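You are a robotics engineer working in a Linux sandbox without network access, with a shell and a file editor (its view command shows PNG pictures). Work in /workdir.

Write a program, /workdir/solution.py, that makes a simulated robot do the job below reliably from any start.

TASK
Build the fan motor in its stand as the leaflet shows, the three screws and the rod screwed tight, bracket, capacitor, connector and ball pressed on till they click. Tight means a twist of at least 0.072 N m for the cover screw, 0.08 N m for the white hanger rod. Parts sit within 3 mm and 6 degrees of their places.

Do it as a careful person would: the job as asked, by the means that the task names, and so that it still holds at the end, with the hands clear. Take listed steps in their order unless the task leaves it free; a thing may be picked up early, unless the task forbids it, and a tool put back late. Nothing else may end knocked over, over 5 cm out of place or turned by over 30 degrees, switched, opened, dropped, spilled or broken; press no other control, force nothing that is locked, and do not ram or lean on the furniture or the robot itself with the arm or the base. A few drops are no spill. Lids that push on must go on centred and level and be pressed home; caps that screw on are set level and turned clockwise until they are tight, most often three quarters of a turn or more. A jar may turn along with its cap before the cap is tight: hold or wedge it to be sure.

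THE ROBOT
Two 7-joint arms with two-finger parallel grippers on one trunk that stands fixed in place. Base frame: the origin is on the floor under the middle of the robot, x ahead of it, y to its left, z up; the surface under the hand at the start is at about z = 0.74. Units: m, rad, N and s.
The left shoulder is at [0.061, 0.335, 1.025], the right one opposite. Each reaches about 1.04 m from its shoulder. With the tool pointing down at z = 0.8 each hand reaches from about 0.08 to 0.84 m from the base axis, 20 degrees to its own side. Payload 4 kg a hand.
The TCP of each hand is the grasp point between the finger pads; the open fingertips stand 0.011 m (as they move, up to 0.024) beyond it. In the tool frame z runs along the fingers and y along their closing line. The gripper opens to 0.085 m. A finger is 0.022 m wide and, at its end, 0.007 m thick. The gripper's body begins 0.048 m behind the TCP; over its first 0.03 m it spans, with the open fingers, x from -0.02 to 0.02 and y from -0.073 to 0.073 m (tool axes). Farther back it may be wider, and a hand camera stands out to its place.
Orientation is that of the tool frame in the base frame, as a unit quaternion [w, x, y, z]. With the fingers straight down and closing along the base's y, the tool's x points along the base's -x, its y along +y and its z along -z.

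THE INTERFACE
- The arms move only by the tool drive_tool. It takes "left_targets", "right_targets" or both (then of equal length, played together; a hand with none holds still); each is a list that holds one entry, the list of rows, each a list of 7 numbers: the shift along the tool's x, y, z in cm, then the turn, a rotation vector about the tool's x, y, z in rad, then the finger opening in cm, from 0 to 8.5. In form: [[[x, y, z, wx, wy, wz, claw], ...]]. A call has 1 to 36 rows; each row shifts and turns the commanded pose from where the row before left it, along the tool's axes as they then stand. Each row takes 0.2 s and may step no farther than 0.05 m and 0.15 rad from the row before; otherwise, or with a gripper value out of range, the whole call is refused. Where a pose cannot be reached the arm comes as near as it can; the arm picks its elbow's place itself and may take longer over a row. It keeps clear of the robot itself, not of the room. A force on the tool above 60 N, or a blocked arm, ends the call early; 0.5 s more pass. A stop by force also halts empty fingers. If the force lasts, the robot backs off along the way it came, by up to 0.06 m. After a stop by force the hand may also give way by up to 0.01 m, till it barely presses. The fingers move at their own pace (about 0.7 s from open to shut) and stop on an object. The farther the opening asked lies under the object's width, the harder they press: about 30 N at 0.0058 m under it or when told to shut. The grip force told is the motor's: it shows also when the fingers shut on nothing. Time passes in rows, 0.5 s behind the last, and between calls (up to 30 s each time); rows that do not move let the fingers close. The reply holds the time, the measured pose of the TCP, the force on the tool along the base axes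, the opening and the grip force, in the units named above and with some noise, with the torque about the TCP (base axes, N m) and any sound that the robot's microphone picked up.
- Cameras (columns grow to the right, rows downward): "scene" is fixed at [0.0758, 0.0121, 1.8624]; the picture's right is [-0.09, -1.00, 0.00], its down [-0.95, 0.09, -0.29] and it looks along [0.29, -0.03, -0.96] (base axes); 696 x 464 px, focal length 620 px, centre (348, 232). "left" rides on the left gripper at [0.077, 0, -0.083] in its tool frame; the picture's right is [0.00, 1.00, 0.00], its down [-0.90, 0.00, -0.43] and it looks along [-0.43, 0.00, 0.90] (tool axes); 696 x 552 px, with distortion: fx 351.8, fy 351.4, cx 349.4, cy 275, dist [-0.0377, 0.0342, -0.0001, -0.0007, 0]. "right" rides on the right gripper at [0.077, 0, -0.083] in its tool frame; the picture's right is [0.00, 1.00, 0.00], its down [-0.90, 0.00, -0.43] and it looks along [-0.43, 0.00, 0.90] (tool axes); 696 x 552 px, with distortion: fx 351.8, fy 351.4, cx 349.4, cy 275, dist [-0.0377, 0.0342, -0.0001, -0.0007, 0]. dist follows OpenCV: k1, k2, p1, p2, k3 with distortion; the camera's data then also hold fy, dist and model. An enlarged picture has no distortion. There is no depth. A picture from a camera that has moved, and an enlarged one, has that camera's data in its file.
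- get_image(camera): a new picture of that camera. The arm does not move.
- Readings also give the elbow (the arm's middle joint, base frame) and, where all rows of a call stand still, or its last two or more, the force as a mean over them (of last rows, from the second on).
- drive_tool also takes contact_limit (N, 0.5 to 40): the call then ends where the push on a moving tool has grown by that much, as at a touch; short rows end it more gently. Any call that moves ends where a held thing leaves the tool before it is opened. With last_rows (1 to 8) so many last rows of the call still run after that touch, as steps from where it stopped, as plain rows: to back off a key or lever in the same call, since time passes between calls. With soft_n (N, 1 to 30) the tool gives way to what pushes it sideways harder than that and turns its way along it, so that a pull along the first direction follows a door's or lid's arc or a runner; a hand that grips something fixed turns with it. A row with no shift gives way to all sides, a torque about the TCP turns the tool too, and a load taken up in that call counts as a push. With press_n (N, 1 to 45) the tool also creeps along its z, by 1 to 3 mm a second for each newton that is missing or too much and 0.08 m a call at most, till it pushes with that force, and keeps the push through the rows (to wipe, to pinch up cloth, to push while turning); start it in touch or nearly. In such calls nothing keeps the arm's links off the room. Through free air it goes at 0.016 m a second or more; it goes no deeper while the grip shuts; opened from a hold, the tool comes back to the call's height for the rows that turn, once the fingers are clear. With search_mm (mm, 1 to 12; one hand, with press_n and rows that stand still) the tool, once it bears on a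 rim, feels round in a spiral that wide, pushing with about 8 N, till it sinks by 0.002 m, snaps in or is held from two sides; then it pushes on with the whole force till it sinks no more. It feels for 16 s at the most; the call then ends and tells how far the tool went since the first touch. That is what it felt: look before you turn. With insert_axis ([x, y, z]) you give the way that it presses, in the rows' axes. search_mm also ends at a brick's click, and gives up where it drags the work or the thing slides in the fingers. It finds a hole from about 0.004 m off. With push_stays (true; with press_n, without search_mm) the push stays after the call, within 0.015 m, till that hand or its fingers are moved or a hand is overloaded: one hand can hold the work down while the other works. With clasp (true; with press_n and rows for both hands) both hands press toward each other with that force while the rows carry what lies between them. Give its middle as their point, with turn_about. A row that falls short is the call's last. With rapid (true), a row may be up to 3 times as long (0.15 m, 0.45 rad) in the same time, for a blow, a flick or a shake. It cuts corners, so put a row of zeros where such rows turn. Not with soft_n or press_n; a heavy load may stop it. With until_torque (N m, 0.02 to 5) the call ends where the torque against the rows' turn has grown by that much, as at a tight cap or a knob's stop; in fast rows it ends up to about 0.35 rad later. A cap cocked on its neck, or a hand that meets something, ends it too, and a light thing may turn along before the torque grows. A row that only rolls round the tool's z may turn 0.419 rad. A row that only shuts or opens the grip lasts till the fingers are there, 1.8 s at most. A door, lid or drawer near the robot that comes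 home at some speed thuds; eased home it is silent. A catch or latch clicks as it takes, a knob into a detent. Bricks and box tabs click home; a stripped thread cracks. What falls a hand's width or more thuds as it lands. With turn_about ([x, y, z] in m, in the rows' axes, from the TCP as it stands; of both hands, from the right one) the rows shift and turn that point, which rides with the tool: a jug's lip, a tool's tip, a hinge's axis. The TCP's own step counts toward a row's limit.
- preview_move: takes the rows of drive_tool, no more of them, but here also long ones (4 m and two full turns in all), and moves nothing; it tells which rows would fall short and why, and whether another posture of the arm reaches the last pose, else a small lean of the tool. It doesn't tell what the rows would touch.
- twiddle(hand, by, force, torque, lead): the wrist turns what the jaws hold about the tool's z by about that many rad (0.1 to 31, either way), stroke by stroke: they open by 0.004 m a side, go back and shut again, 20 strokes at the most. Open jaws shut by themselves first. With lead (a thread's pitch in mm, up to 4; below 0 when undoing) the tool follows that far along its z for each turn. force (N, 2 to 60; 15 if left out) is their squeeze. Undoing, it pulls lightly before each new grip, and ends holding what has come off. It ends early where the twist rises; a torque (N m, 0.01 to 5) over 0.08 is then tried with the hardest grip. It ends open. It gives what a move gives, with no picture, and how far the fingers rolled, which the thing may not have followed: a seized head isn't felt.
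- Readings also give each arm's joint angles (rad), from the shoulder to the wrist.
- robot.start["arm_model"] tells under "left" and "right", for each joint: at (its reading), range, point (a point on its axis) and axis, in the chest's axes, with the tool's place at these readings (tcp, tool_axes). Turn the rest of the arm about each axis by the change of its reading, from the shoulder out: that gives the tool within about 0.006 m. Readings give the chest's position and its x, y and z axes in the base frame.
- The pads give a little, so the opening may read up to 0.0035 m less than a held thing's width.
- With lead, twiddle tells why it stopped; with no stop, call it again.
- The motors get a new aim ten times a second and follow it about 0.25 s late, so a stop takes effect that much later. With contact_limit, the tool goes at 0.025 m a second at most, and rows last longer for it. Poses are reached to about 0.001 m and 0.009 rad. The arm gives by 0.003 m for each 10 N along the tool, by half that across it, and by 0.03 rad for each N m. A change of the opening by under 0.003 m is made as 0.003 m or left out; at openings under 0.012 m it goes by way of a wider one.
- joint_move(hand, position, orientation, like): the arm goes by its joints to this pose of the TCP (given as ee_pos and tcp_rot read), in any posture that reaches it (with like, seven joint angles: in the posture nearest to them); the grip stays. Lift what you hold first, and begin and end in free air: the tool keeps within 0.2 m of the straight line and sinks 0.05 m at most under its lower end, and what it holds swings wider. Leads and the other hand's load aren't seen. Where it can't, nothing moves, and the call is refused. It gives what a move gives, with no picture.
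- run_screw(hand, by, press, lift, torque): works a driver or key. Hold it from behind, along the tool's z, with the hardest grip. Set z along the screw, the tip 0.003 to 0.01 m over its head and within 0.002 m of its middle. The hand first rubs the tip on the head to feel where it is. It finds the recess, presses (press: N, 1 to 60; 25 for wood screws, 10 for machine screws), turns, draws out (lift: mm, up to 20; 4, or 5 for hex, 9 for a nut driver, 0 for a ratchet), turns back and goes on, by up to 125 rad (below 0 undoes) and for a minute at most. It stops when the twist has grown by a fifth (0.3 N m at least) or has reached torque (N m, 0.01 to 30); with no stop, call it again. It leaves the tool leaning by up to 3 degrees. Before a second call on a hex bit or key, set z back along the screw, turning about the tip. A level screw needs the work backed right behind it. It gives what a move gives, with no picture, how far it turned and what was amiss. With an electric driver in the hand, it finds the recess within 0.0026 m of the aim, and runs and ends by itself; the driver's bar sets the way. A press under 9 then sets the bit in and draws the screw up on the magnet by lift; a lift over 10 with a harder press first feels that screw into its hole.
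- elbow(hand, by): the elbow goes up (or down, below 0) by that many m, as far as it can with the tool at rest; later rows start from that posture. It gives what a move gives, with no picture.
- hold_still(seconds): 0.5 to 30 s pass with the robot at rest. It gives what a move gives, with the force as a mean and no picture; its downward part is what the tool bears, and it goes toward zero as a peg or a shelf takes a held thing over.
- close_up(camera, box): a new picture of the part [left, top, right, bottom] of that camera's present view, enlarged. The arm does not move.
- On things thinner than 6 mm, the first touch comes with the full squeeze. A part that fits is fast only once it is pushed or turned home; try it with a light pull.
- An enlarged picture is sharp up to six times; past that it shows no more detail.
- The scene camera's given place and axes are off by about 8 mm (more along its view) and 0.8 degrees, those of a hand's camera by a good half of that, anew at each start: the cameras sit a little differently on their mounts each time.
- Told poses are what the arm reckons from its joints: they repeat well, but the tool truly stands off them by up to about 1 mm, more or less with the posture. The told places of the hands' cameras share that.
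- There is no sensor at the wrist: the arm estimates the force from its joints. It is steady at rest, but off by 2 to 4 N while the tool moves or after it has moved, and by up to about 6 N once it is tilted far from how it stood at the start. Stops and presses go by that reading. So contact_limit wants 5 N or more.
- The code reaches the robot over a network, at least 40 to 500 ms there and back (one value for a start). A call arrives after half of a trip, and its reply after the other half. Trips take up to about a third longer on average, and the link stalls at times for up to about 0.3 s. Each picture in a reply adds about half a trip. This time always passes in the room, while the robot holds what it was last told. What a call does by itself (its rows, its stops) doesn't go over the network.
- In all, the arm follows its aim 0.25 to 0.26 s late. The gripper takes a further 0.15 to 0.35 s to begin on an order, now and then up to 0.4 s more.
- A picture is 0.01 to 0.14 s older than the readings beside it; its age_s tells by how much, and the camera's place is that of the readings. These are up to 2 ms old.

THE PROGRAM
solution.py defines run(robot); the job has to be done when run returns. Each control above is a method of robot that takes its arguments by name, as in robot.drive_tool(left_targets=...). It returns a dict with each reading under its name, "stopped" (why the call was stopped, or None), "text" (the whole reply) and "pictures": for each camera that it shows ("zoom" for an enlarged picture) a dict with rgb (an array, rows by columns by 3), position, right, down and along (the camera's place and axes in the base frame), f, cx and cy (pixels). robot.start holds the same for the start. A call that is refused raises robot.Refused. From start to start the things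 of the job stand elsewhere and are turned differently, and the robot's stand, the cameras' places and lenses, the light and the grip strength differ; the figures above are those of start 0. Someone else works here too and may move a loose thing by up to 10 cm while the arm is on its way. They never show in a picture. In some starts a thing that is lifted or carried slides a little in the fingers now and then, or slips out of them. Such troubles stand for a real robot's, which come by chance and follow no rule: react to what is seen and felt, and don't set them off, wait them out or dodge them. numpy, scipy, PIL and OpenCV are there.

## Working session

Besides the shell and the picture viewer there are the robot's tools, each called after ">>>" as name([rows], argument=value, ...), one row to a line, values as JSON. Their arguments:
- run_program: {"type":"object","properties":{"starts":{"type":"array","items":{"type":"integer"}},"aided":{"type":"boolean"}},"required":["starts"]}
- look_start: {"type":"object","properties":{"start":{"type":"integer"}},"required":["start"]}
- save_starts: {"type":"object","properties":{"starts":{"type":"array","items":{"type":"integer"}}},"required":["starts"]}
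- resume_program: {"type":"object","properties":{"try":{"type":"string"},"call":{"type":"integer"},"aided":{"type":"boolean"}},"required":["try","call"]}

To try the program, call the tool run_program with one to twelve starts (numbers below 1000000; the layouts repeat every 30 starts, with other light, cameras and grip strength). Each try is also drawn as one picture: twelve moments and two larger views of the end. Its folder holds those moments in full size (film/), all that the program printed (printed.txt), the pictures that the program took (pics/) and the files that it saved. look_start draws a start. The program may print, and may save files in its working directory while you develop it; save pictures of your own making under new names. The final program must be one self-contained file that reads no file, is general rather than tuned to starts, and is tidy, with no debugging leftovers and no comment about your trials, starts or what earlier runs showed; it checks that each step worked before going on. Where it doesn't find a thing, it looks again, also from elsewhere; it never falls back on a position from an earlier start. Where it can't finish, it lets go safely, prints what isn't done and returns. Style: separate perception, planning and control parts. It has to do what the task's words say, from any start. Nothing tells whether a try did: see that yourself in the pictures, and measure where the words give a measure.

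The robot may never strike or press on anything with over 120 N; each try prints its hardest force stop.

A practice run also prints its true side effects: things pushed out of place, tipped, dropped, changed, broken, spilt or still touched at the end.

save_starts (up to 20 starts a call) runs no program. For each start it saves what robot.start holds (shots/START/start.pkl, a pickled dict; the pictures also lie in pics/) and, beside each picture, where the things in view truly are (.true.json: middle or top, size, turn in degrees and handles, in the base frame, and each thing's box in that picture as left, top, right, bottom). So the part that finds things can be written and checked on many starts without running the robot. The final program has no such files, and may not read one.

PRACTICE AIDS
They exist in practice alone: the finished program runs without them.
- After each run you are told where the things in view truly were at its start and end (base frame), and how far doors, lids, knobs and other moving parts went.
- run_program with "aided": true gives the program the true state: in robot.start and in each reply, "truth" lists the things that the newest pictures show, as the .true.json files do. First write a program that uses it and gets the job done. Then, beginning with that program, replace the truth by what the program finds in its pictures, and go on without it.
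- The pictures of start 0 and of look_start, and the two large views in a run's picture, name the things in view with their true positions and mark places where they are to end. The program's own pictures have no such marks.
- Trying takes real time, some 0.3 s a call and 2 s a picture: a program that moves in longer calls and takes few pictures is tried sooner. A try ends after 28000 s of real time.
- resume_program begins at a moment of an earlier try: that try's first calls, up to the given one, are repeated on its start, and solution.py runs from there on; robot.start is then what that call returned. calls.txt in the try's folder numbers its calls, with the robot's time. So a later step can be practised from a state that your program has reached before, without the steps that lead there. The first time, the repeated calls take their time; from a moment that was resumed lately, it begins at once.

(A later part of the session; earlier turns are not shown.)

```bash
cd /workdir; cat src/e_planning.py | head -c 29000
```

```text
# ======================================================================================
# Planning
# ======================================================================================

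class Failure(Exception):
    """A step did not work out."""


UPPER_ARM, LOWER_ARM, WRIST_TO_TCP = 0.42, 0.314, 0.3095
ARM_REACH, ARM_FOLDED = 0.712, 0.27
USUAL_BEND = 1.1
JOINT_MARGINS = np.array([0.1, 0.1, 0.1, 0.1, 0.25, 0.1, 0.22])
WAITING_HEIGHT = 1.06
CEILING = 1.16      # a hand does not climb higher to get past something


class Linkage:
    """Kinematics of one arm."""

    def __init__(self, model, chest, side):
        self.chest, self.side, self.limits = chest, side, np.array(model['range'])
        self.at, self.points, self.axes = np.array(model['at']), np.array(model['point']), unit(np.array(model['axis']))
        self.shoulder = chest @ np.r_[self.points[0, :2], self.points[1, 2]]
        self.tool = Pose(model['tcp'], orthonormal(np.array(model['tool_axes']).T))
        self.wall = -np.inf                     # the y of the wall
        self.neighbour = np.zeros((0, 3))       # points along the other arm, where it waits

    def forward(self, joints):
        p, R, points, axes = self.chest.p, self.chest.R, [], []
        for point, axis, angle in zip(self.points, self.axes, joints - self.at):
            points.append(p + R @ point)
            axes.append(R @ axis)
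            R = R @ turn(axis * angle)
            p = points[-1] - R @ point
        return Pose(p, R) @ self.tool, np.array(points), np.array(axes)

    def towards(self, goal, joints, free=np.ones(7)):
        """The least motion of the free joints that brings the tool towards the goal, and how far that is."""
        pose, points, axes = self.forward(joints)
        error = np.r_[goal.p - pose.p, turn_vector(goal.R @ pose.R.T)]
        jacobian = np.vstack([np.cross(axes, pose.p - points).T, axes.T]) * free
        step = np.linalg.solve(jacobian.T @ jacobian + 1e-4 * np.eye(7), jacobian.T @ error)
        return step * 0.5 / max(np.abs(step).max(), 0.5), length(error)

    def bones(self, joints):
        """Points along the arm, from the shoulder to the TCP."""
        pose, points, _ = self.forward(joints)
        return along(np.array([*points[1::2], pose.p]), 0.05)

    def wrist(self, tool):
        """The way from the shoulder to the wrist."""
        return tool.p - tool.axis * WRIST_TO_TCP - self.shoulder

    def azimuth(self, point):
        return bearing_of(point - self.shoulder)

    def roll(self, tool):
        """How far the hand's camera is turned from the side away from the shoulder."""
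        return wrap(lean_and_bearing(tool)[1] - bearing_of(self.wrist(tool)))

    def bend(self, tool):
        """The least bend of the wrist on its way from the usual posture to the pose. Where the wrist gets nearly
        straight, the elbow swings about."""
        wrist = self.wrist(tool)
        left = heading(bearing_of(wrist) + np.pi / 2)
        dip = np.arccos(np.clip((LOWER_ARM ** 2 + wrist @ wrist - UPPER_ARM ** 2) / (2 * LOWER_ARM * length(wrist)), -1, 1))
        forearm = turn(left * dip) @ unit(wrist)
        bent = angle_between(forearm, tool.axis) * unit(np.array([np.cross(left, forearm), left]) @ tool.axis)
        return length(np.linspace([USUAL_BEND, 0], bent, 15)).min()

    def strain(self, tool):
        """The cost of a pose for the wrist."""
        lean = angle_between(tool.axis, -Z)
        return 0.25 * abs(self.roll(tool)) + (4 * lean * crowding(self.bend(tool), 0.65) if lean > 0.1 else 0)

    def spans(self, tool):
        wrist = self.wrist(tool)
        return ARM_FOLDED < length(wrist) < ARM_REACH and min(tool.p[1], self.shoulder[1] + wrist[1]) > self.wall + 0.11

    def posture(self, goal):
        """Joint angles that reach the goal with the elbow up and clear of the other arm, or None."""
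        if not self.spans(goal):
            return None
        joints = np.array([-self.side * bearing_of(self.wrist(goal)), 0.5, 0, 1.6, 0, USUAL_BEND, -self.side * self.roll(goal)])
        for _ in range(20):
            step, miss = self.towards(goal, joints, np.arange(7) != 2)
            if miss < 3 * MM:
                apart = np.all(length(self.bones(joints)[:, None] - self.neighbour) > 0.15)
                return joints if apart and np.all(np.abs(joints) < self.limits[:, 1] - JOINT_MARGINS) else None
            joints += step
        return None

    def elbow_astray(self, joints, leeway=0):
        """Whether the elbow has swung far from its highest place, or towards a wall that is near."""
        shoulder, elbow, wrist = self.forward(joints)[1][1::2]
        left = unit(np.cross(Z, wrist - shoulder))
        swivel = np.arctan2((elbow - shoulder) @ left, (elbow - shoulder) @ np.cross(unit(wrist - shoulder), left))
        return abs(swivel) > 0.45 + 0.35 * leeway or (swivel < -0.06 and elbow[1] < self.wall + 0.12 - 0.02 * leeway)

    def leg(self, joints, poses):
        """How many of the poses the arm can go through before its elbow may have to be raised."""
        for count, pose in enumerate(poses[:24], 1):
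            for _ in range(2):
                joints = joints + self.towards(pose, joints)[0]
            if count > 1 and (self.elbow_astray(joints, 1) or abs(joints[5]) < 0.2):
                break
        return count

    def reaches(self, *goals):
        return all(map(self.spans, goals)) and all(self.posture(goal) is not None for goal in goals)

    def drawn_in(self, tool):
        """The pose, brought towards the shoulder as far as the arm needs."""
        wrist = self.wrist(tool)
        excess = np.hypot(*wrist[:2]) - np.sqrt(max((ARM_REACH - 5 * MM) ** 2 - wrist[2] ** 2, 0))
        return tool.shifted(-heading(bearing_of(wrist)) * max(excess, 0))

    def line(self, start, goal, step, turn_step=0.14):
        """Poses on the straight way to the goal, rolling the way that the wrist has room for."""
        (lean, bearing), (new_lean, new_bearing) = lean_and_bearing(start), lean_and_bearing(goal)
        roll = wrap(new_bearing - bearing)
        if abs(roll) > 0.3:
            roll = bearing_of(self.wrist(goal)) + self.roll(goal) - bearing_of(self.wrist(start)) - self.roll(start)
        shift, tip = goal.p - start.p, new_lean - lean
        count = int(max(length(shift) / step, (abs(roll) + length(tip)) / turn_step)) + 1
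        weights = np.ones(count) if count < 3 else np.r_[0.4, np.ones(count), 0.4]
        return [Pose(start.p + t * shift, turn(lean + t * tip) @ pointing_down(Z, bearing + t * roll).R)
                for t in np.cumsum(weights) / weights.sum()]


class Scene:
    """What is known to be where."""

    def __init__(self):
        self.motor = None       # the lower cover's pose
        self.loose, self.fixtures, self.built = [], [], {}

    @property
    def bench(self):
        return self.motor.p[2] - RIM_HEIGHT if self.motor else BENCH_TOP

    @property
    def things(self):
        return [*self.loose, *self.fixtures, *self.built.values()]

    def over_stand(self, point):
        return np.abs(point - self.motor.p)[:2].max() < 0.095

    def near(self, point, radius, but=None):
        return [thing for thing in self.things
                if thing is not but and length(thing.middle - point) < radius + thing.shape.size]

    def free_spots(self, shape, side, near):
        """Places with room round them on the board to one side of the stand, the best first."""
        places = np.array([self.motor.p * [1, 1, 0] + [x, y * side, self.bench + BOARD_HEIGHT]
                           for x in np.arange(-0.11, 0.11, 0.015) for y in np.arange(0.17, 0.42, 0.015)])
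        gaps = np.min([thing.distance(places + Z * 7 * MM) for thing in self.things], axis=0) - shape.size
        merit = np.minimum(gaps, 0.045) - 0.08 * length(places - near)
        return [places[k] for k in np.argsort(-merit) if gaps[k] > 0.01]


def room(points, things, enough=0.03):
    """The least distance of the points from the things, as far as it is less than enough."""
    for thing in things:
        offsets = points - thing.middle
        near = points[np.einsum('ij,ij->i', offsets, offsets) < (thing.shape.size + max(enough, 0)) ** 2]
        if len(near):
            enough = min(enough, thing.distance(near).min())
    return enough


def crowding(gap, wanted):
    """The cost of having less room than wanted."""
    return 3 * max(0, 1 - gap / wanted) ** 2


def cheapest(options, judge):
    """The best of (cost, option) pairs. The judge gives a further cost and a result, or None for no good."""
    least, best = np.inf, None
    for cost, option in sorted(options, key=lambda pair: pair[0]):
        if cost >= least - 0.1:
            break
        verdict = judge(option)
        if verdict and cost + verdict[0] < least:
            least, best = cost + verdict[0], verdict[1]
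    return least, best


def route(arm, start, goal, outline, things, floor):
    """Waypoints up, across and down for a hand whose outline, with what it holds, is given in its tool frame."""
    def clear(a, b, margin):
        way = arm.line(a, b, 15 * MM, 0.15)
        points = np.vstack([pose @ outline for pose in way])
        return ((a is start or all(map(arm.spans, way)))
                and points[:, 2].min() > floor + margin and room(points, things, margin) >= margin)

    ends = min(min(room(pose @ outline, things), (pose @ outline)[:, 2].min() - floor) for pose in (start, goal))
    slight = min(ends - MM, 2 * MM)
    near = length((goal.p - start.p)[:2]) < 15 * MM and np.trace(goal.R.T @ start.R) > 2.97
    heights = max(start.p[2], goal.p[2]) + np.array([0, 0.02, 0.04, 0.07, 0.1, 0.14, 0.19, 0.25, 0.32])
    for margin in (20 * MM, 8 * MM, slight):
        for height in heights[heights <= max(heights[0], CEILING)]:
            up, over = (arm.drawn_in(pose.shifted(Z * (height - pose.p[2]))) for pose in (start, goal))
            if clear(up, over, slight if near else margin) and clear(start, up, slight) and clear(over, goal, slight):
                return [pose for pose, last in ((up, start), (over, goal)) if length(pose.p - last.p) > MM] + [goal]
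    raise Failure(f'there is no free way to {goal.p.round(3)}')


def viewpoint(arm, wish, outline, things, point, distance, slant, drawback, allowed=lambda tool: True):
    """A tool pose from which the hand's camera sees the point from that distance and slant; if it can be,
    with the camera on the side of the wished bearing, and at a place that has little drawback."""
    azimuth = arm.azimuth(point)

    def judge(option):
        bearing, lean, farther = option
        eye = point + (distance + farther) * (heading(bearing) * np.sin(slant) + Z * np.cos(slant))
        tool = pointing_down(Z, bearing)
        tool = leaning(tool.shifted(eye - tool @ CAMERA_ON_TOOL.p), bearing, max(slant - 32 * DEG, 0), eye)
        tool = leaning(tool, azimuth + np.pi, lean, eye)
        seen = (tool @ CAMERA_ON_TOOL).inv() @ point
        if not arm.spans(tool) or not -0.45 < seen[1] / seen[2] < 0.33 or abs(seen[0] / seen[2]) > 0.5:
            return None
        way_down = np.vstack([tool @ outline + Z * lift for lift in np.linspace(0, max(WAITING_HEIGHT - tool.p[2], 0.04), 4)])
        if not allowed(tool) or room(way_down, things) < 15 * MM or not arm.reaches(tool):
            return None
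        return drawback(eye) + 3 * abs(seen[0] / seen[2]) + crowding(arm.bend(tool), 0.4), tool

    bearings = [wish] + [azimuth + k * 20 * DEG for k in range(-8, 9)]
    options = [(1.5 * abs(wrap(bearing - wish)) + 2 * lean + 12 * farther, (bearing, lean, farther))
               for bearing in bearings for lean in np.arange(0, 41, 8) * DEG for farther in (0, 0.03, 0.07, 0.12)]
    tool = cheapest(options, judge)[1]
    if tool is None:
        raise Failure(f'{point.round(3)} cannot be looked at')
    return tool


def plan_look(arm, outline, things, point, distance, slant, bearing):
    """A viewpoint from which nothing hides the point."""
    others = [thing for thing in things if thing.distance(point[None])[0] > 12 * MM]
    return viewpoint(arm, bearing, outline, things, point, distance, slant,
                     lambda eye: 2 * any(thing.hides(point[None], eye)[0] for thing in others))


def open_side(thing, others, wish):
    """The bearing near the wished one from which its neighbours hide the least of a thing."""
    marks = thing.skin[thing.skin[:, 2] >= thing.middle[2]]

    def cost(bearing):
        eye = thing.middle + 0.12 * heading(bearing) + 0.16 * Z
        return abs(bearing - wish) + 15 * sum(other.hides(marks, eye).mean() for other in others)

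    return min(wish + np.arange(-7, 8) * 20 * DEG, key=cost)


def plan_side_look(arm, outline, things, part, holder, holding_arm):
    """A viewpoint that shows much of a part in the holder's fingers, and across the sight of the holder's camera.
    The arm that looks keeps to its own side of the one that holds."""
    own_sight = unit(holder.pose @ CAMERA_ON_TOOL.p - part.middle)
    own_side = arm.side * unit(np.cross(Z, holding_arm.wrist(holder.pose)))

    def drawback(eye):
        edges = part.pose @ part.shape.outline(part.pose.inv() @ eye)[:, :3]
        return 4 * holder.hides(edges, eye).mean() + 2 * max(unit(eye - part.middle) @ own_sight, 0) ** 2

    def allowed(tool):
        hand, wrist = (tool @ [0 * Z, -Z * WRIST_TO_TCP] - holding_arm.shoulder) @ own_side
        return hand > 0 and wrist > 0.17

    return viewpoint(arm, arm.side * 110 * DEG, outline, things, part.middle, 0.23 + part.shape.size, 58 * DEG,
                     drawback, allowed)


# A way to take a thing that rests in one of its lies. Figures are in mm, in the frame of its footing: the
# width between the pads, the heights that the fingertips may have, the point between them and its shifts
# along the pads. The bearings of the camera's side and the greatest lean are in degrees.
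Hold = namedtuple('Hold', 'width tips centre shifts bearings leans cost', defaults=[(0, 0), (0,), range(0, 360, 15), 30, 0])
Grasp = namedtuple('Grasp', 'hand tool width opening')

ACROSS_X, ACROSS_Y = (90, 270), (0, 180)

# Holds with which an upright part can be put into the motor.
WORKING_HOLDS = {
    BEARING: [Hold(35, (2.5, 4.5, 7))],
    RING: [Hold(11, (1.5,), 56.5 * heading((k + 90) * DEG)[:2], bearings=(k, k + 180), leans=0) for k in range(0, 360, 20)],
    STATOR: [Hold(14.8, (62, 72), leans=50)],
    SPACER: [Hold(21.5, (1.8, 3.5, 5.5), leans=40)],
    UPPER_COVER: [Hold(45, (25.5, 28))],
    SCREW: [Hold(8.8, (12.5,), leans=0)],
    COLLAR: [Hold(21.5, (5, 8, 11), shifts=(0, -6, 6))],
    BRACKET: [Hold(21.6, (4.5, 7), bearings=[k + j for k in ACROSS_X for j in (0, -15, 15, -30, 30)])],
    CAPACITOR: [Hold(34, (10, 14), bearings=ACROSS_X, shifts=(0, -5, 5))],
    CONNECTOR: [Hold(28, (8.5, 11), bearings=ACROSS_X, shifts=(0, -5, 5))],
    ROD: [Hold(21.8, (72,))],
    BELL: [Hold(32, (58, 61))],
    BALL: [Hold(46.8, (8, 12))],
}

# Holds for a part that has fallen over. A screw is taken by its foot, to be passed to the other hand. The other
# parts are taken near their tops with the fingers aslant, to be stood upright.
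FALLEN_HOLDS = {
    SCREW: [Hold(5, (0.7,), (-13, 0), bearings=ACROSS_Y, leans=0)],
    SPACER: [Hold(21.5, (8, 9.5), (5.7, 0), bearings=ACROSS_Y, leans=55)],
    COLLAR: [Hold(21.5, (8, 9.5), (x, 0), bearings=ACROSS_Y, leans=55) for x in (4, 7)],
    CAPACITOR: [Hold(34, (8, 10), (0, -6), bearings=ACROSS_X, leans=55)],
    CONNECTOR: [Hold(28, (8, 10), (0, -4.5), bearings=ACROSS_X, leans=55)],
    ROD: [Hold(21.8, (8, 10), (10, 0), bearings=ACROSS_Y, leans=55)],
}

# Holds for a part that lies upside down, to be passed to the other hand.
OVERTURNED_HOLDS = {
    BRACKET: [Hold(39.4, (8,), (0, y), bearings=ACROSS_X, leans=40) for y in (-28, 28)],
    CONNECTOR: [Hold(16, (10,), bearings=ACROSS_Y)],
    BALL: [Hold(46.8, (2, 4.5), leans=20)],
}

USEFUL_HOLDS = {UPRIGHT: WORKING_HOLDS, FALLEN: FALLEN_HOLDS, OVERTURNED: OVERTURNED_HOLDS}

# Holds that only serve to lay a part down where there is more room.
SHIFTING_HOLDS = {
    (RING, UPRIGHT): [hold._replace(tips=(8.5,)) for hold in WORKING_HOLDS[RING]],
    (SCREW, UPRIGHT): [Hold(8.8, (12.5,), leans=20)],
    (SCREW, FALLEN): [Hold(8.8, (0.7, 2.5, 4.5), (x, 0), bearings=ACROSS_Y, leans=20) for x in (0, 8, 15)]
    + [Hold(20 * np.sin(k * DEG) + 5.6 * abs(np.cos(k * DEG)), (0.7,), shifts=(0, -4, 4, -8, 8, -12, 12),
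            bearings=(k, k + 180), leans=0, cost=1.5) for k in range(15, 180, 15)],
    (BRACKET, UPRIGHT): [Hold(39.4, (1.5,), (0, y), bearings=ACROSS_X) for y in (0, -25, 25)],
    (BRACKET, OVERTURNED): [Hold(39.4, (8,), bearings=ACROSS_X, shifts=(0, -12, 12))],
    (CAPACITOR, UPRIGHT): [Hold(16, (12, 18), bearings=ACROSS_Y, shifts=(0, -10, 10))],
    (CAPACITOR, FALLEN): [Hold(34, (3, 8, 11), bearings=ACROSS_X, shifts=(0, -10, 10, -16, 16)),
                          Hold(26, (3, 8, 11), bearings=ACROSS_Y, shifts=(0, -10, 10, -18, 18))],
    (CONNECTOR, UPRIGHT): [Hold(16, (8, 12), bearings=ACROSS_Y, shifts=(0, -10, 10))],
    (CONNECTOR, FALLEN): [Hold(18, (3, 8, 11), bearings=ACROSS_Y, shifts=(0, -10, 10))],
    (CONNECTOR, OVERTURNED): [Hold(28, (8, 12), bearings=ACROSS_X, shifts=(0, -6, 6))],
}


def tool_poses(holds, footing):
    """All tool poses that the holds allow, with their costs and widths."""
    for hold in holds:
        width, leans = hold.width * MM, range(-hold.leans, hold.leans + 1, 10)
        for (rank, tips), shift, bearing, lean in itertools.product(enumerate(hold.tips), hold.shifts, hold.bearings, leans):
            contact = np.r_[hold.centre, tips + 4] * MM + heading(bearing * DEG) * shift * MM
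            tool = pointing_down(contact + Z * (finger_length(width) - 4 * MM), bearing * DEG)
            tool = footing @ leaning(tool, bearing * DEG, lean * DEG, contact)
            cost = hold.cost + 0.3 * rank + 0.08 * abs(shift) + 0.05 * abs(lean)
            yield cost + 1.2 * angle_between(tool.axis, -Z), tool, width


def plan_grasp(hands, thing, holds, scene, ground, sequel, whim):
    """The best grasp of a thing. The sequel gives the cost of going on from a grasp, or None; the whim
    gives a cost by chance, so that a grasp that has failed is not tried over and over."""
    others = scene.near(thing.middle, 0.2, but=thing)
    hands = [hand for hand in hands if hand.oversees(thing.middle)]

    def judge(grasp):
        hand, tool, width, opening = grasp
        if not hand.arm.spans(tool):
            return None
        wide, shut = gripper(tool, opening).skin, gripper(tool, width + 2 * MM).skin
        sunk = wide + tool.axis * (finger_length(width) - finger_length(opening))
        if ground.distance(sunk).min() < 0.4 * MM or room(shut, [thing], MM) < -0.4 * MM:
            return None
        gap = room(np.vstack([wide, shut]), others, 6 * MM)
        if gap > 0.8 * MM:
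            gap = room(np.vstack([wide + Z * lift * MM for lift in (0, 5, 12, 24, 45)]), [thing, *others], gap)
        if gap < 0.8 * MM or not hand.arm.reaches(tool, above(tool, thing)):
            return None
        further = sequel(grasp)
        return None if further is None else (further + crowding(gap, 5 * MM), grasp)

    options = []
    for (cost, tool, width), hand in itertools.product(tool_poses(holds, thing.footing), hands):
        cost += hand.arm.strain(tool) + hand.reluctance(thing.middle) + whim(hand, tool)
        options += [(cost + 0.4 * narrow, Grasp(hand, tool, width, width + play * MM))
                    for narrow, play in enumerate((14, 8, 4.5))]
    return cheapest(options, judge)[1]


def plan_drag(hand, thing, scene, ground, whim):
    """For a thing that leaves no room for the fingers: the tool pose with the shut fingertips on its top, and the
    way along which they draw it into the open."""
    others = scene.near(thing.middle, 0.2, but=thing)
    height = thing.skin[:, 2].max()
    top = np.r_[thing.skin[thing.skin[:, 2] > height - 1.5 * MM, :2].mean(0), height + finger_length(0)]

    def cost_of(way):
        swept = [thing.skin + way * share for share in (0.1, 0.3, 0.6, 1)]
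        uneven = abs(ground.distance(swept[-1]).min() - ground.distance(thing.skin).min())
        uneven += np.ptp(ground.distance(thing.middle + [0 * Z, way]))
        return 150 * uneven - 100 * sum(min(gap, 3 * gap) for gap in (room(points, others) for points in swept))

    def judge(option):
        tool, way = option
        gap = room(np.vstack([gripper(tool, 0).skin + way * share for share in (0, 0.5, 1)]), others, 6 * MM)
        if gap < MM or not hand.arm.reaches(tool, tool.shifted(way + Z * 0.04)):
            return None
        return crowding(gap, 6 * MM), option

    ways = [(cost_of(way) + 2 * whim(hand, upright(Z, bearing_of(way))), way) for way in 0.035 * unit(ring_points(1, 0, 0.4))]
    tools = [pointing_down(top, hand.arm.azimuth(top) + roll) @ Pose([x * MM, y * MM, 0])
             for roll in np.arange(-90, 91, 15) * DEG for x in (0, -8, 8) for y in (0, -5, 5)]
    tools = [(hand.arm.strain(tool) + 100 * length(tool.p - top), tool) for tool in tools
             if room(gripper(tool, 0).skin, others, 2 * MM) > MM]
    plan = cheapest([(cost + further, (tool, way)) for cost, way in ways for further, tool in tools], judge)[1]
    if not plan:
        raise Failure(f'there is no room for the fingers at the {thing.shape.name}')
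    return plan


def overhangs(screw, ground):
    """Whether a fallen screw's foot may hang over an edge, where the pads would miss it."""
    return ground.distance(screw.footing @ [-X * 17 * MM])[0] > 5 * MM


def cost_of_shifting(grasp, thing):
    """None for a grasp whose pads would not reach past the middle of a screw's head."""
    head = grasp.tool.inv() @ thing.pose @ (Z * 17 * MM)
    return None if thing.shape is SCREW and head[2] > finger_length(grasp.width) - 1.5 * MM else 0


def cost_of_righting(grasp, thing):
    """The cost of standing a fallen thing upright with a grasp; None if the gripper would meet the ground, or
    the wrist has to pass its straight position."""
    tool = thing.pose.inv() @ grasp.tool
    gap, lean = gripper(tool, grasp.width + 8 * MM).skin[:, 2].min(), angle_between(tool.axis, -Z)
    if gap < 1.5 * MM or lean > 58 * DEG or grasp.hand.arm.bend(grasp.tool) < 0.4:
        return None
    return crowding(gap, 4 * MM) + 3 * lean


def above(tool, thing):
    """The pose from which the fingers go down over a thing, and to which they lift it."""
    return tool.shifted(Z * max(thing.skin[:, 2].max() + 0.035 - tool.p[2], 0.03))


def plan_setting(arm, carried, opening, seat, things, rise, slack, turns, now=None):
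    """The best tool pose for putting a part on its seat, given its pose in the tool. The part comes down from
    that rise, and the fingers may be stopped as far above as the slack. The hand's camera is best on the side
    away from the other hand."""
    def judge(tool):
        if not arm.spans(tool):
            return None
        outline = gripper(tool, opening).skin
        gap = room(np.vstack([outline + Z * lift for lift in np.linspace(slack, rise, 4)]), things, 3 * MM)
        highest = tool.shifted(Z * max(rise, 0.045))
        if gap < -0.3 * MM or not arm.reaches(tool, highest):
            return None
        return crowding(gap + MM, 4 * MM) + 0.5 * crowding(ARM_REACH - length(arm.wrist(highest)), 0.03), tool

    yaws = np.arange(turns or 18) * 2 * np.pi / (turns or 18)
    tools = [seat @ upright((0, 0, 0), yaw) @ carried.inv() for yaw in yaws]
    if now:
        tools = sorted(tools, key=lambda tool: -np.trace(tool.R.T @ now.R))[:1]
    return cheapest([(arm.strain(tool) + 0.4 * (1 - arm.side * tool.R[1, 0]), tool) for tool in tools], judge)


def plan_laying(hand, resting, scene, useful):
    """The tool pose for laying a held part down so that it rests in that way; if it can be, where the part
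    will be of use as it then lies."""
    shape, carried, width, _ = hand.load
    options = []
    for side in -1, 1:
        places = [place for place in scene.free_spots(shape, side, hand.pose.p)
                  if hand.oversees(place) and hand.arm.spans(pointing_down(place + Z * 0.08, 0))]
        for (rank, place), yaw in itertools.product(enumerate(places[:100:5]), np.arange(8) * np.pi / 4):
            tool = upright(place, yaw) @ resting @ carried.inv()
            wrist_out = max(-tool.axis @ heading(hand.arm.azimuth(place)), 0)
            options.append((0.2 * rank + 2 * length(place - hand.pose.p) + hand.arm.strain(tool) + wrist_out, tool))

    def judge(tool):
        outline = np.vstack([gripper(tool, width + 8 * MM).skin, tool @ carried @ shape.skin])
        gap = room(np.vstack([outline, outline + Z * 0.03]), scene.things, 0.015)
        if gap < 4 * MM or not hand.arm.reaches(tool, tool.shifted(Z * 0.05)):
            return None
        return crowding(gap, 0.015) + 4 * (not useful(Thing(shape, tool @ carried))), tool

    tool = cheapest(options, judge)[1]
    if tool is None:
        raise Failure(f'there is no room to lay down the {shape.name}')
    return tool


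def taking_grips(shape, giving, width):
    """The best grips with which a second hand can take a part from a hand that has that pose in the part's frame:
    cost, tool pose in that frame, and width. It had best close across the fingers of the first, and not face it."""
    fingers, footing = gripper(giving, width + 8 * MM), upright((0, 0, 0), 0 if shape.turns else bearing_of(giving.R[:, 1]))
    grips = [(cost + 3 * abs(grip.R[:, 1] @ giving.R[:, 1]) + 3 * max(-grip.axis @ giving.axis, 0), grip, width)
             for cost, grip, width in tool_poses(WORKING_HOLDS[shape], footing)
             if angle_between(grip.axis, giving.axis) < 152 * DEG]
    return (grip for grip in sorted(grips, key=lambda grip: grip[0])
            if room(gripper(grip[1], grip[2] + 10 * MM).skin, [fingers], MM) >= 0)


def plan_meeting(giver, taker, scene, fits, whim):
    """The pose in which one hand shows the top of a part to the other, each leaning to its own side; the
    taker's pose in the part's frame, and the width that it takes."""
    shape, giving, things = giver.load.shape, giver.load.pose.inv(), scene.things
    grips = itertools.islice((grip for grip in taking_grips(shape, giving, giver.load.width) if fits(*grip[1:])), 4)

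    def judge(option):
        spot, towards, tilt, grip, width = option
        across, down = unit(giving.axis - grip.axis), unit(giving.axis + grip.axis)
        R = turn(heading(towards + np.pi / 2) * tilt) @ pointing_down(spot, towards).R @ [across, np.cross(down, across), down]
        part = Pose(spot - R @ shape.middle, R)
        showing, taking = part @ giving, part @ grip
        giver_way, taker_way = (showing, showing @ Pose(-Z * 0.05)), (taking, *backed_off(taking))
        giver_way, taker_way = ([*way, way[-1].shifted(Z * 0.04)] for way in (giver_way, taker_way))
        if not (all(map(giver.arm.spans, giver_way)) and all(map(taker.arm.spans, taker_way))):
            return None
        outline = np.vstack([gripper(showing, giver.load.width + 8 * MM).skin, gripper(taking, width + 10 * MM).skin])
        gap = room(outline, things, 0.04)
        if gap < 0.02 or outline[:, 2].min() < scene.bench + 0.04:
            return None
        if not (giver.arm.reaches(*giver_way) and taker.arm.reaches(*taker_way)):
            return None
        strain = giver.arm.strain(showing) + taker.arm.strain(taking)
        return crowding(gap, 0.04) + strain + whim(giver, showing), (showing, grip, width)

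    spots_ = [scene.motor.p + [x, y, z] for x in (-0.1, -0.03, 0.04) for y in (-0.3, -0.2, -0.13, 0.13, 0.2)
              for z in (0.04, 0.08, 0.13, 0.18)]
    options = [(cost + 12 * (spot[2] - scene.bench) + 3 * abs(spot[1]) + abs(swerve) + 2 * abs(tilt)
                + 2 * (abs(spot[1] - scene.motor.p[1]) < 0.15),
                (spot, taker.side * np.pi / 2 + swerve, tilt, grip, width))
               for cost, grip, width in grips for spot in spots_ for swerve in (0, -0.4, 0.4) for tilt in (0, -0.17, 0.17)]
    return cheapest(options, judge)[1]


def backed_off(taking):
    """Two poses from which the taker looks at a part that is shown to it; it goes in from the second."""
    return taking @ Pose([-0.05, 0, -0.06]), taking @ Pose([0, 0, -0.035])


# How fingertips push on a part in the motor: their opening and the height of the part's top, in mm.
PUSHES = {BEARING: (18, 11), STATOR: (0, 104), SPACER: (17.5, 10), UPPER_COVER: (26, 36.6), SCREW: (0, 20),
          COLLAR: (17.5, 18), BRACKET: (25, 3), CAPACITOR: (0, 26), CONNECTOR: (0, 18), ROD: (0, 118), BALL: (20, 22)}


def stirring(radius, centre=0 * Z):
    """Offsets for going once round a small circle."""
    return [centre, *(centre + radius * heading(k * np.pi / 4) for k in range(10)), centre]


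def plan_push(hands, step, scene):
    """The hand that sets its fingertips on a seated part, its 
```

```bash
cd /workdir; cat src/e_planning.py | tail -c +29001; cat /tmp/t10.py
```

```text
pose there, its opening and the rise it starts from."""
    opening, top = np.array(PUSHES[step.shape]) * MM
    carried = pointing_down(Z * (top + finger_length(opening)), np.pi / 2).inv()
    rise = depth_of(step) + 6 * MM
    for hand in hands:
        tool = plan_setting(hand.arm, carried, opening, scene.built[step.name].pose, scene.things, rise, MM, 0)[1]
        if tool:
            return hand, tool, opening, rise
    raise Failure(f'the {step.name} is out of reach')


def plan_squaring(hands, cover):
    """The hand that pinches an ear of the lower cover, and its pose there: with the fingertips just under the joint."""
    places = [(cover @ (heading(angle) * 80.5 * MM + Z * (finger_length(EAR_WIDTH) - 3.5 * MM)), cover.yaw + angle)
              for angle in EAR_ANGLES]
    options = [(2 * rank + hand.arm.strain(tool) + length(hand.arm.wrist(tool)), (hand, tool))
               for rank, hand in enumerate(hands) for tool in itertools.starmap(pointing_down, places)]
    plan = cheapest(options, lambda plan: (0, plan) if plan[0].arm.reaches(plan[1], plan[1].shifted(Z * 0.035)) else None)[1]
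    if not plan:
        raise Failure('the ears of the cover are out of reach')
    return plan


SCREW_PITCH, ROD_PITCH = 0.8 * MM, 1.5 * MM
WRIST_ROLL = 2.8


def plan_screw_strokes(hands, screw, motor):
    """The hand that turns a screw, how far beside its TCP it holds the head, and the bearings between which
    it turns. In long strokes the head is held near the pads' edge, so that they stay clear of the cover's dome."""
    def judge(option):
        hand, offset, middle = option
        roll = hand.arm.roll(screw_tool(screw, offset, middle, 0))
        first, last = middle + min(np.pi / 2, WRIST_ROLL - roll), middle - min(np.pi / 2, WRIST_ROLL + roll)
        if not hand.arm.reaches(*(screw_tool(screw, offset, b, 0.025) for b in (first, middle, last))):
            return None
        return last - first + np.pi, (hand, offset, first, middle, last)

    outward = bearing_of(screw.p - motor.p)
    plan = cheapest([(0.5 * rank + length(screw.p - hand.arm.shoulder), (hand, offset, middle))
                     for rank, hand in enumerate(hands)
                     for offset, middle in ((-6.5 * MM, outward), (6.5 * MM, outward + np.pi))], judge)[1]
    if not plan:
        raise Failure('the screw is out of reach')
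    return plan


def screw_tool(screw, offset, bearing, lift):
    """The tool pose with its fingertips that far above the underside of a seated screw's head."""
    return pointing_down(screw.p - heading(bearing) * offset + Z * (15 * MM + finger_length(9 * MM) + lift), bearing)


def plan_rod_turning(hands, rod, bracket, things):
    """The hand that turns the rod with its pose, and the hand that holds the bracket's end with its pose."""
    def judge(option):
        turner, holder, tilt, flip = option
        turning = pointing_down(rod.p + Z * 0.108, turner.arm.azimuth(rod.p))
        contact, towards = np.array([0, holder.side * 28, 6]) * MM, holder.side * np.pi / 2
        holding = bracket @ leaning(pointing_down(contact + Z * 16 * MM, towards + flip), towards, tilt, contact)
        waiting = holding @ Pose(-Z * 0.05)
        gap = room(np.vstack([gripper(pose, 56 * MM).skin for pose in (holding, waiting)]), things, 5 * MM)
        if gap < 2 * MM or not turner.arm.reaches(turning.shifted(Z * 0.04)) or not holder.arm.reaches(holding, waiting):
            return None
        return crowding(gap, 5 * MM), (turner, turning, holder, holding)

    plan = cheapest([(4 * length(rod.p - turner.arm.shoulder) + flip / 2 + abs(tilt - 60) * DEG,
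                      (turner, holder, tilt * DEG, flip))
                     for turner, holder in (hands, hands[::-1]) for tilt in (60, 50, 70) for flip in (0, np.pi)], judge)[1]
    if not plan:
        raise Failure('the rod is out of reach')
    return plan


# A step of the leaflet. The part is set on its mate, at that offset (mm), and enters at the height of the mouth.
# It counts as in when it stops within the entry above its seat; from within the drop it slides in by itself.
Step = namedtuple('Step', 'name shape mate offset mouth entry drop finish')


def leaflet_steps():
    screws = [Step(f'screw {k + 1}', SCREW, 'upper cover', (*(EAR_RADIUS / MM * heading(angle))[:2], -4.7), 10.3, 7.5, 7.5,
                   'tighten screw') for k, angle in enumerate(EAR_ANGLES)]
    return [
        Step('lower bearing', BEARING, 'lower cover', (0, 0, -23.5), -16, 6, 6, None),
        Step('rotor ring', RING, 'lower cover', (0, 0, -7), 0, 8, 8, None),
        Step('stator', STATOR, 'lower bearing', (0, 0, 2.5), 23, 2.5, 2.5, None),
        Step('spacer', SPACER, 'stator', (0, 0, 33), 104, 2.5, 50, None),
        Step('upper bearing', BEARING, 'stator', (0, 0, 43), 104, 2.5, 40, None),
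        Step('upper cover', UPPER_COVER, 'lower cover', (0, 0, 0), 72, 2.5, 5, 'square'),
        *screws,
        Step('collar', COLLAR, 'stator', (0, 0, 54), 104, 2, 30, None),
        Step('bracket', BRACKET, 'stator', (0, 0, 72), 104, 4, 12, 'snap'),
        Step('capacitor', CAPACITOR, 'bracket', (0, 26, 3), 9, 4, 4, 'snap'),
        Step('connector', CONNECTOR, 'bracket', (0, -26, 3), 9, 4, 4, 'snap'),
        Step('rod', ROD, 'stator', (0, 0, 87), 104, 12, 12, 'tighten rod'),
        Step('bell', BELL, 'rod', (0, 0, -23), 118, 18, 50, None),
        Step('ball', BALL, 'rod', (0, 0, 100), 118, 6, 6, 'snap'),
    ]


def seat_of(step, scene):
    """Where a part is to end: under the place where it enters its mate, and square with the motor."""
    mate = scene.built[step.mate]
    x, y, z = np.array(step.offset) * MM
    mouth = mate.pose @ np.array([x, y, step.mouth * MM])
    return upright([*mouth[:2], mate.pose.p[2] + z], mate.pose.yaw if mate.shape.turns else scene.motor.yaw)


def depth_of(step):
    """How far a part goes in."""
    return (step.mouth - step.offset[2]) * MM


def rise_of(step):
    """How far above its seat a part waits, and is looked at, before it goes in."""
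    return depth_of(step) + 14 * MM
exec(open('/workdir/dev/off.py').read())
run='038_start107'; job=job_at(run,560); sc=job.scene; sc.loose=[t for t in sc.loose if t.shape is not SCREW]
t=Thing(SCREW,upright([.5776,-.0007,sc.bench],155.4*DEG)@SCREW.lies[0])
for cs in ((556,559),(564,567),(576,579)):
    vs=[raw_view(run,c,job) for c in cs]
    for v in vs: v.explain(sc.near(t.middle,.1))
    v=vs[0]; around=t.middle*[1,1,0]+ring_points(SCREW.size+3*MM,sc.bench,2*MM); px=v.project(around)
    L=np.log((v.rgb+8)/np.float32(v.white)); s=sample(L,px); m=np.median(L[::4,::4,1])
    print(cs,v.white,'bare',sample(v.colour('green'),px).mean().round(2),'r/g',np.median(s[:,0]-s[:,1]),'b/g',np.median(s[:,2]-s[:,1]),'br',np.median(s[:,1])-m,'unexpl',sample(v.unexplained,px).mean())
    for fl in (0,8*MM):
        sight=(t.middle-v.camera.p)/(t.middle-v.camera.p)[2]; r=fitted(SCREW,t.pose.shifted(sight*fl),vs,2*MM,LEVEL); print('   ',fl,r.quality,r.middle*1e3)
    r=measure(t,vs,sc.bench,sc.things); print('  measure',r.quality,r.middle*1e3)
```

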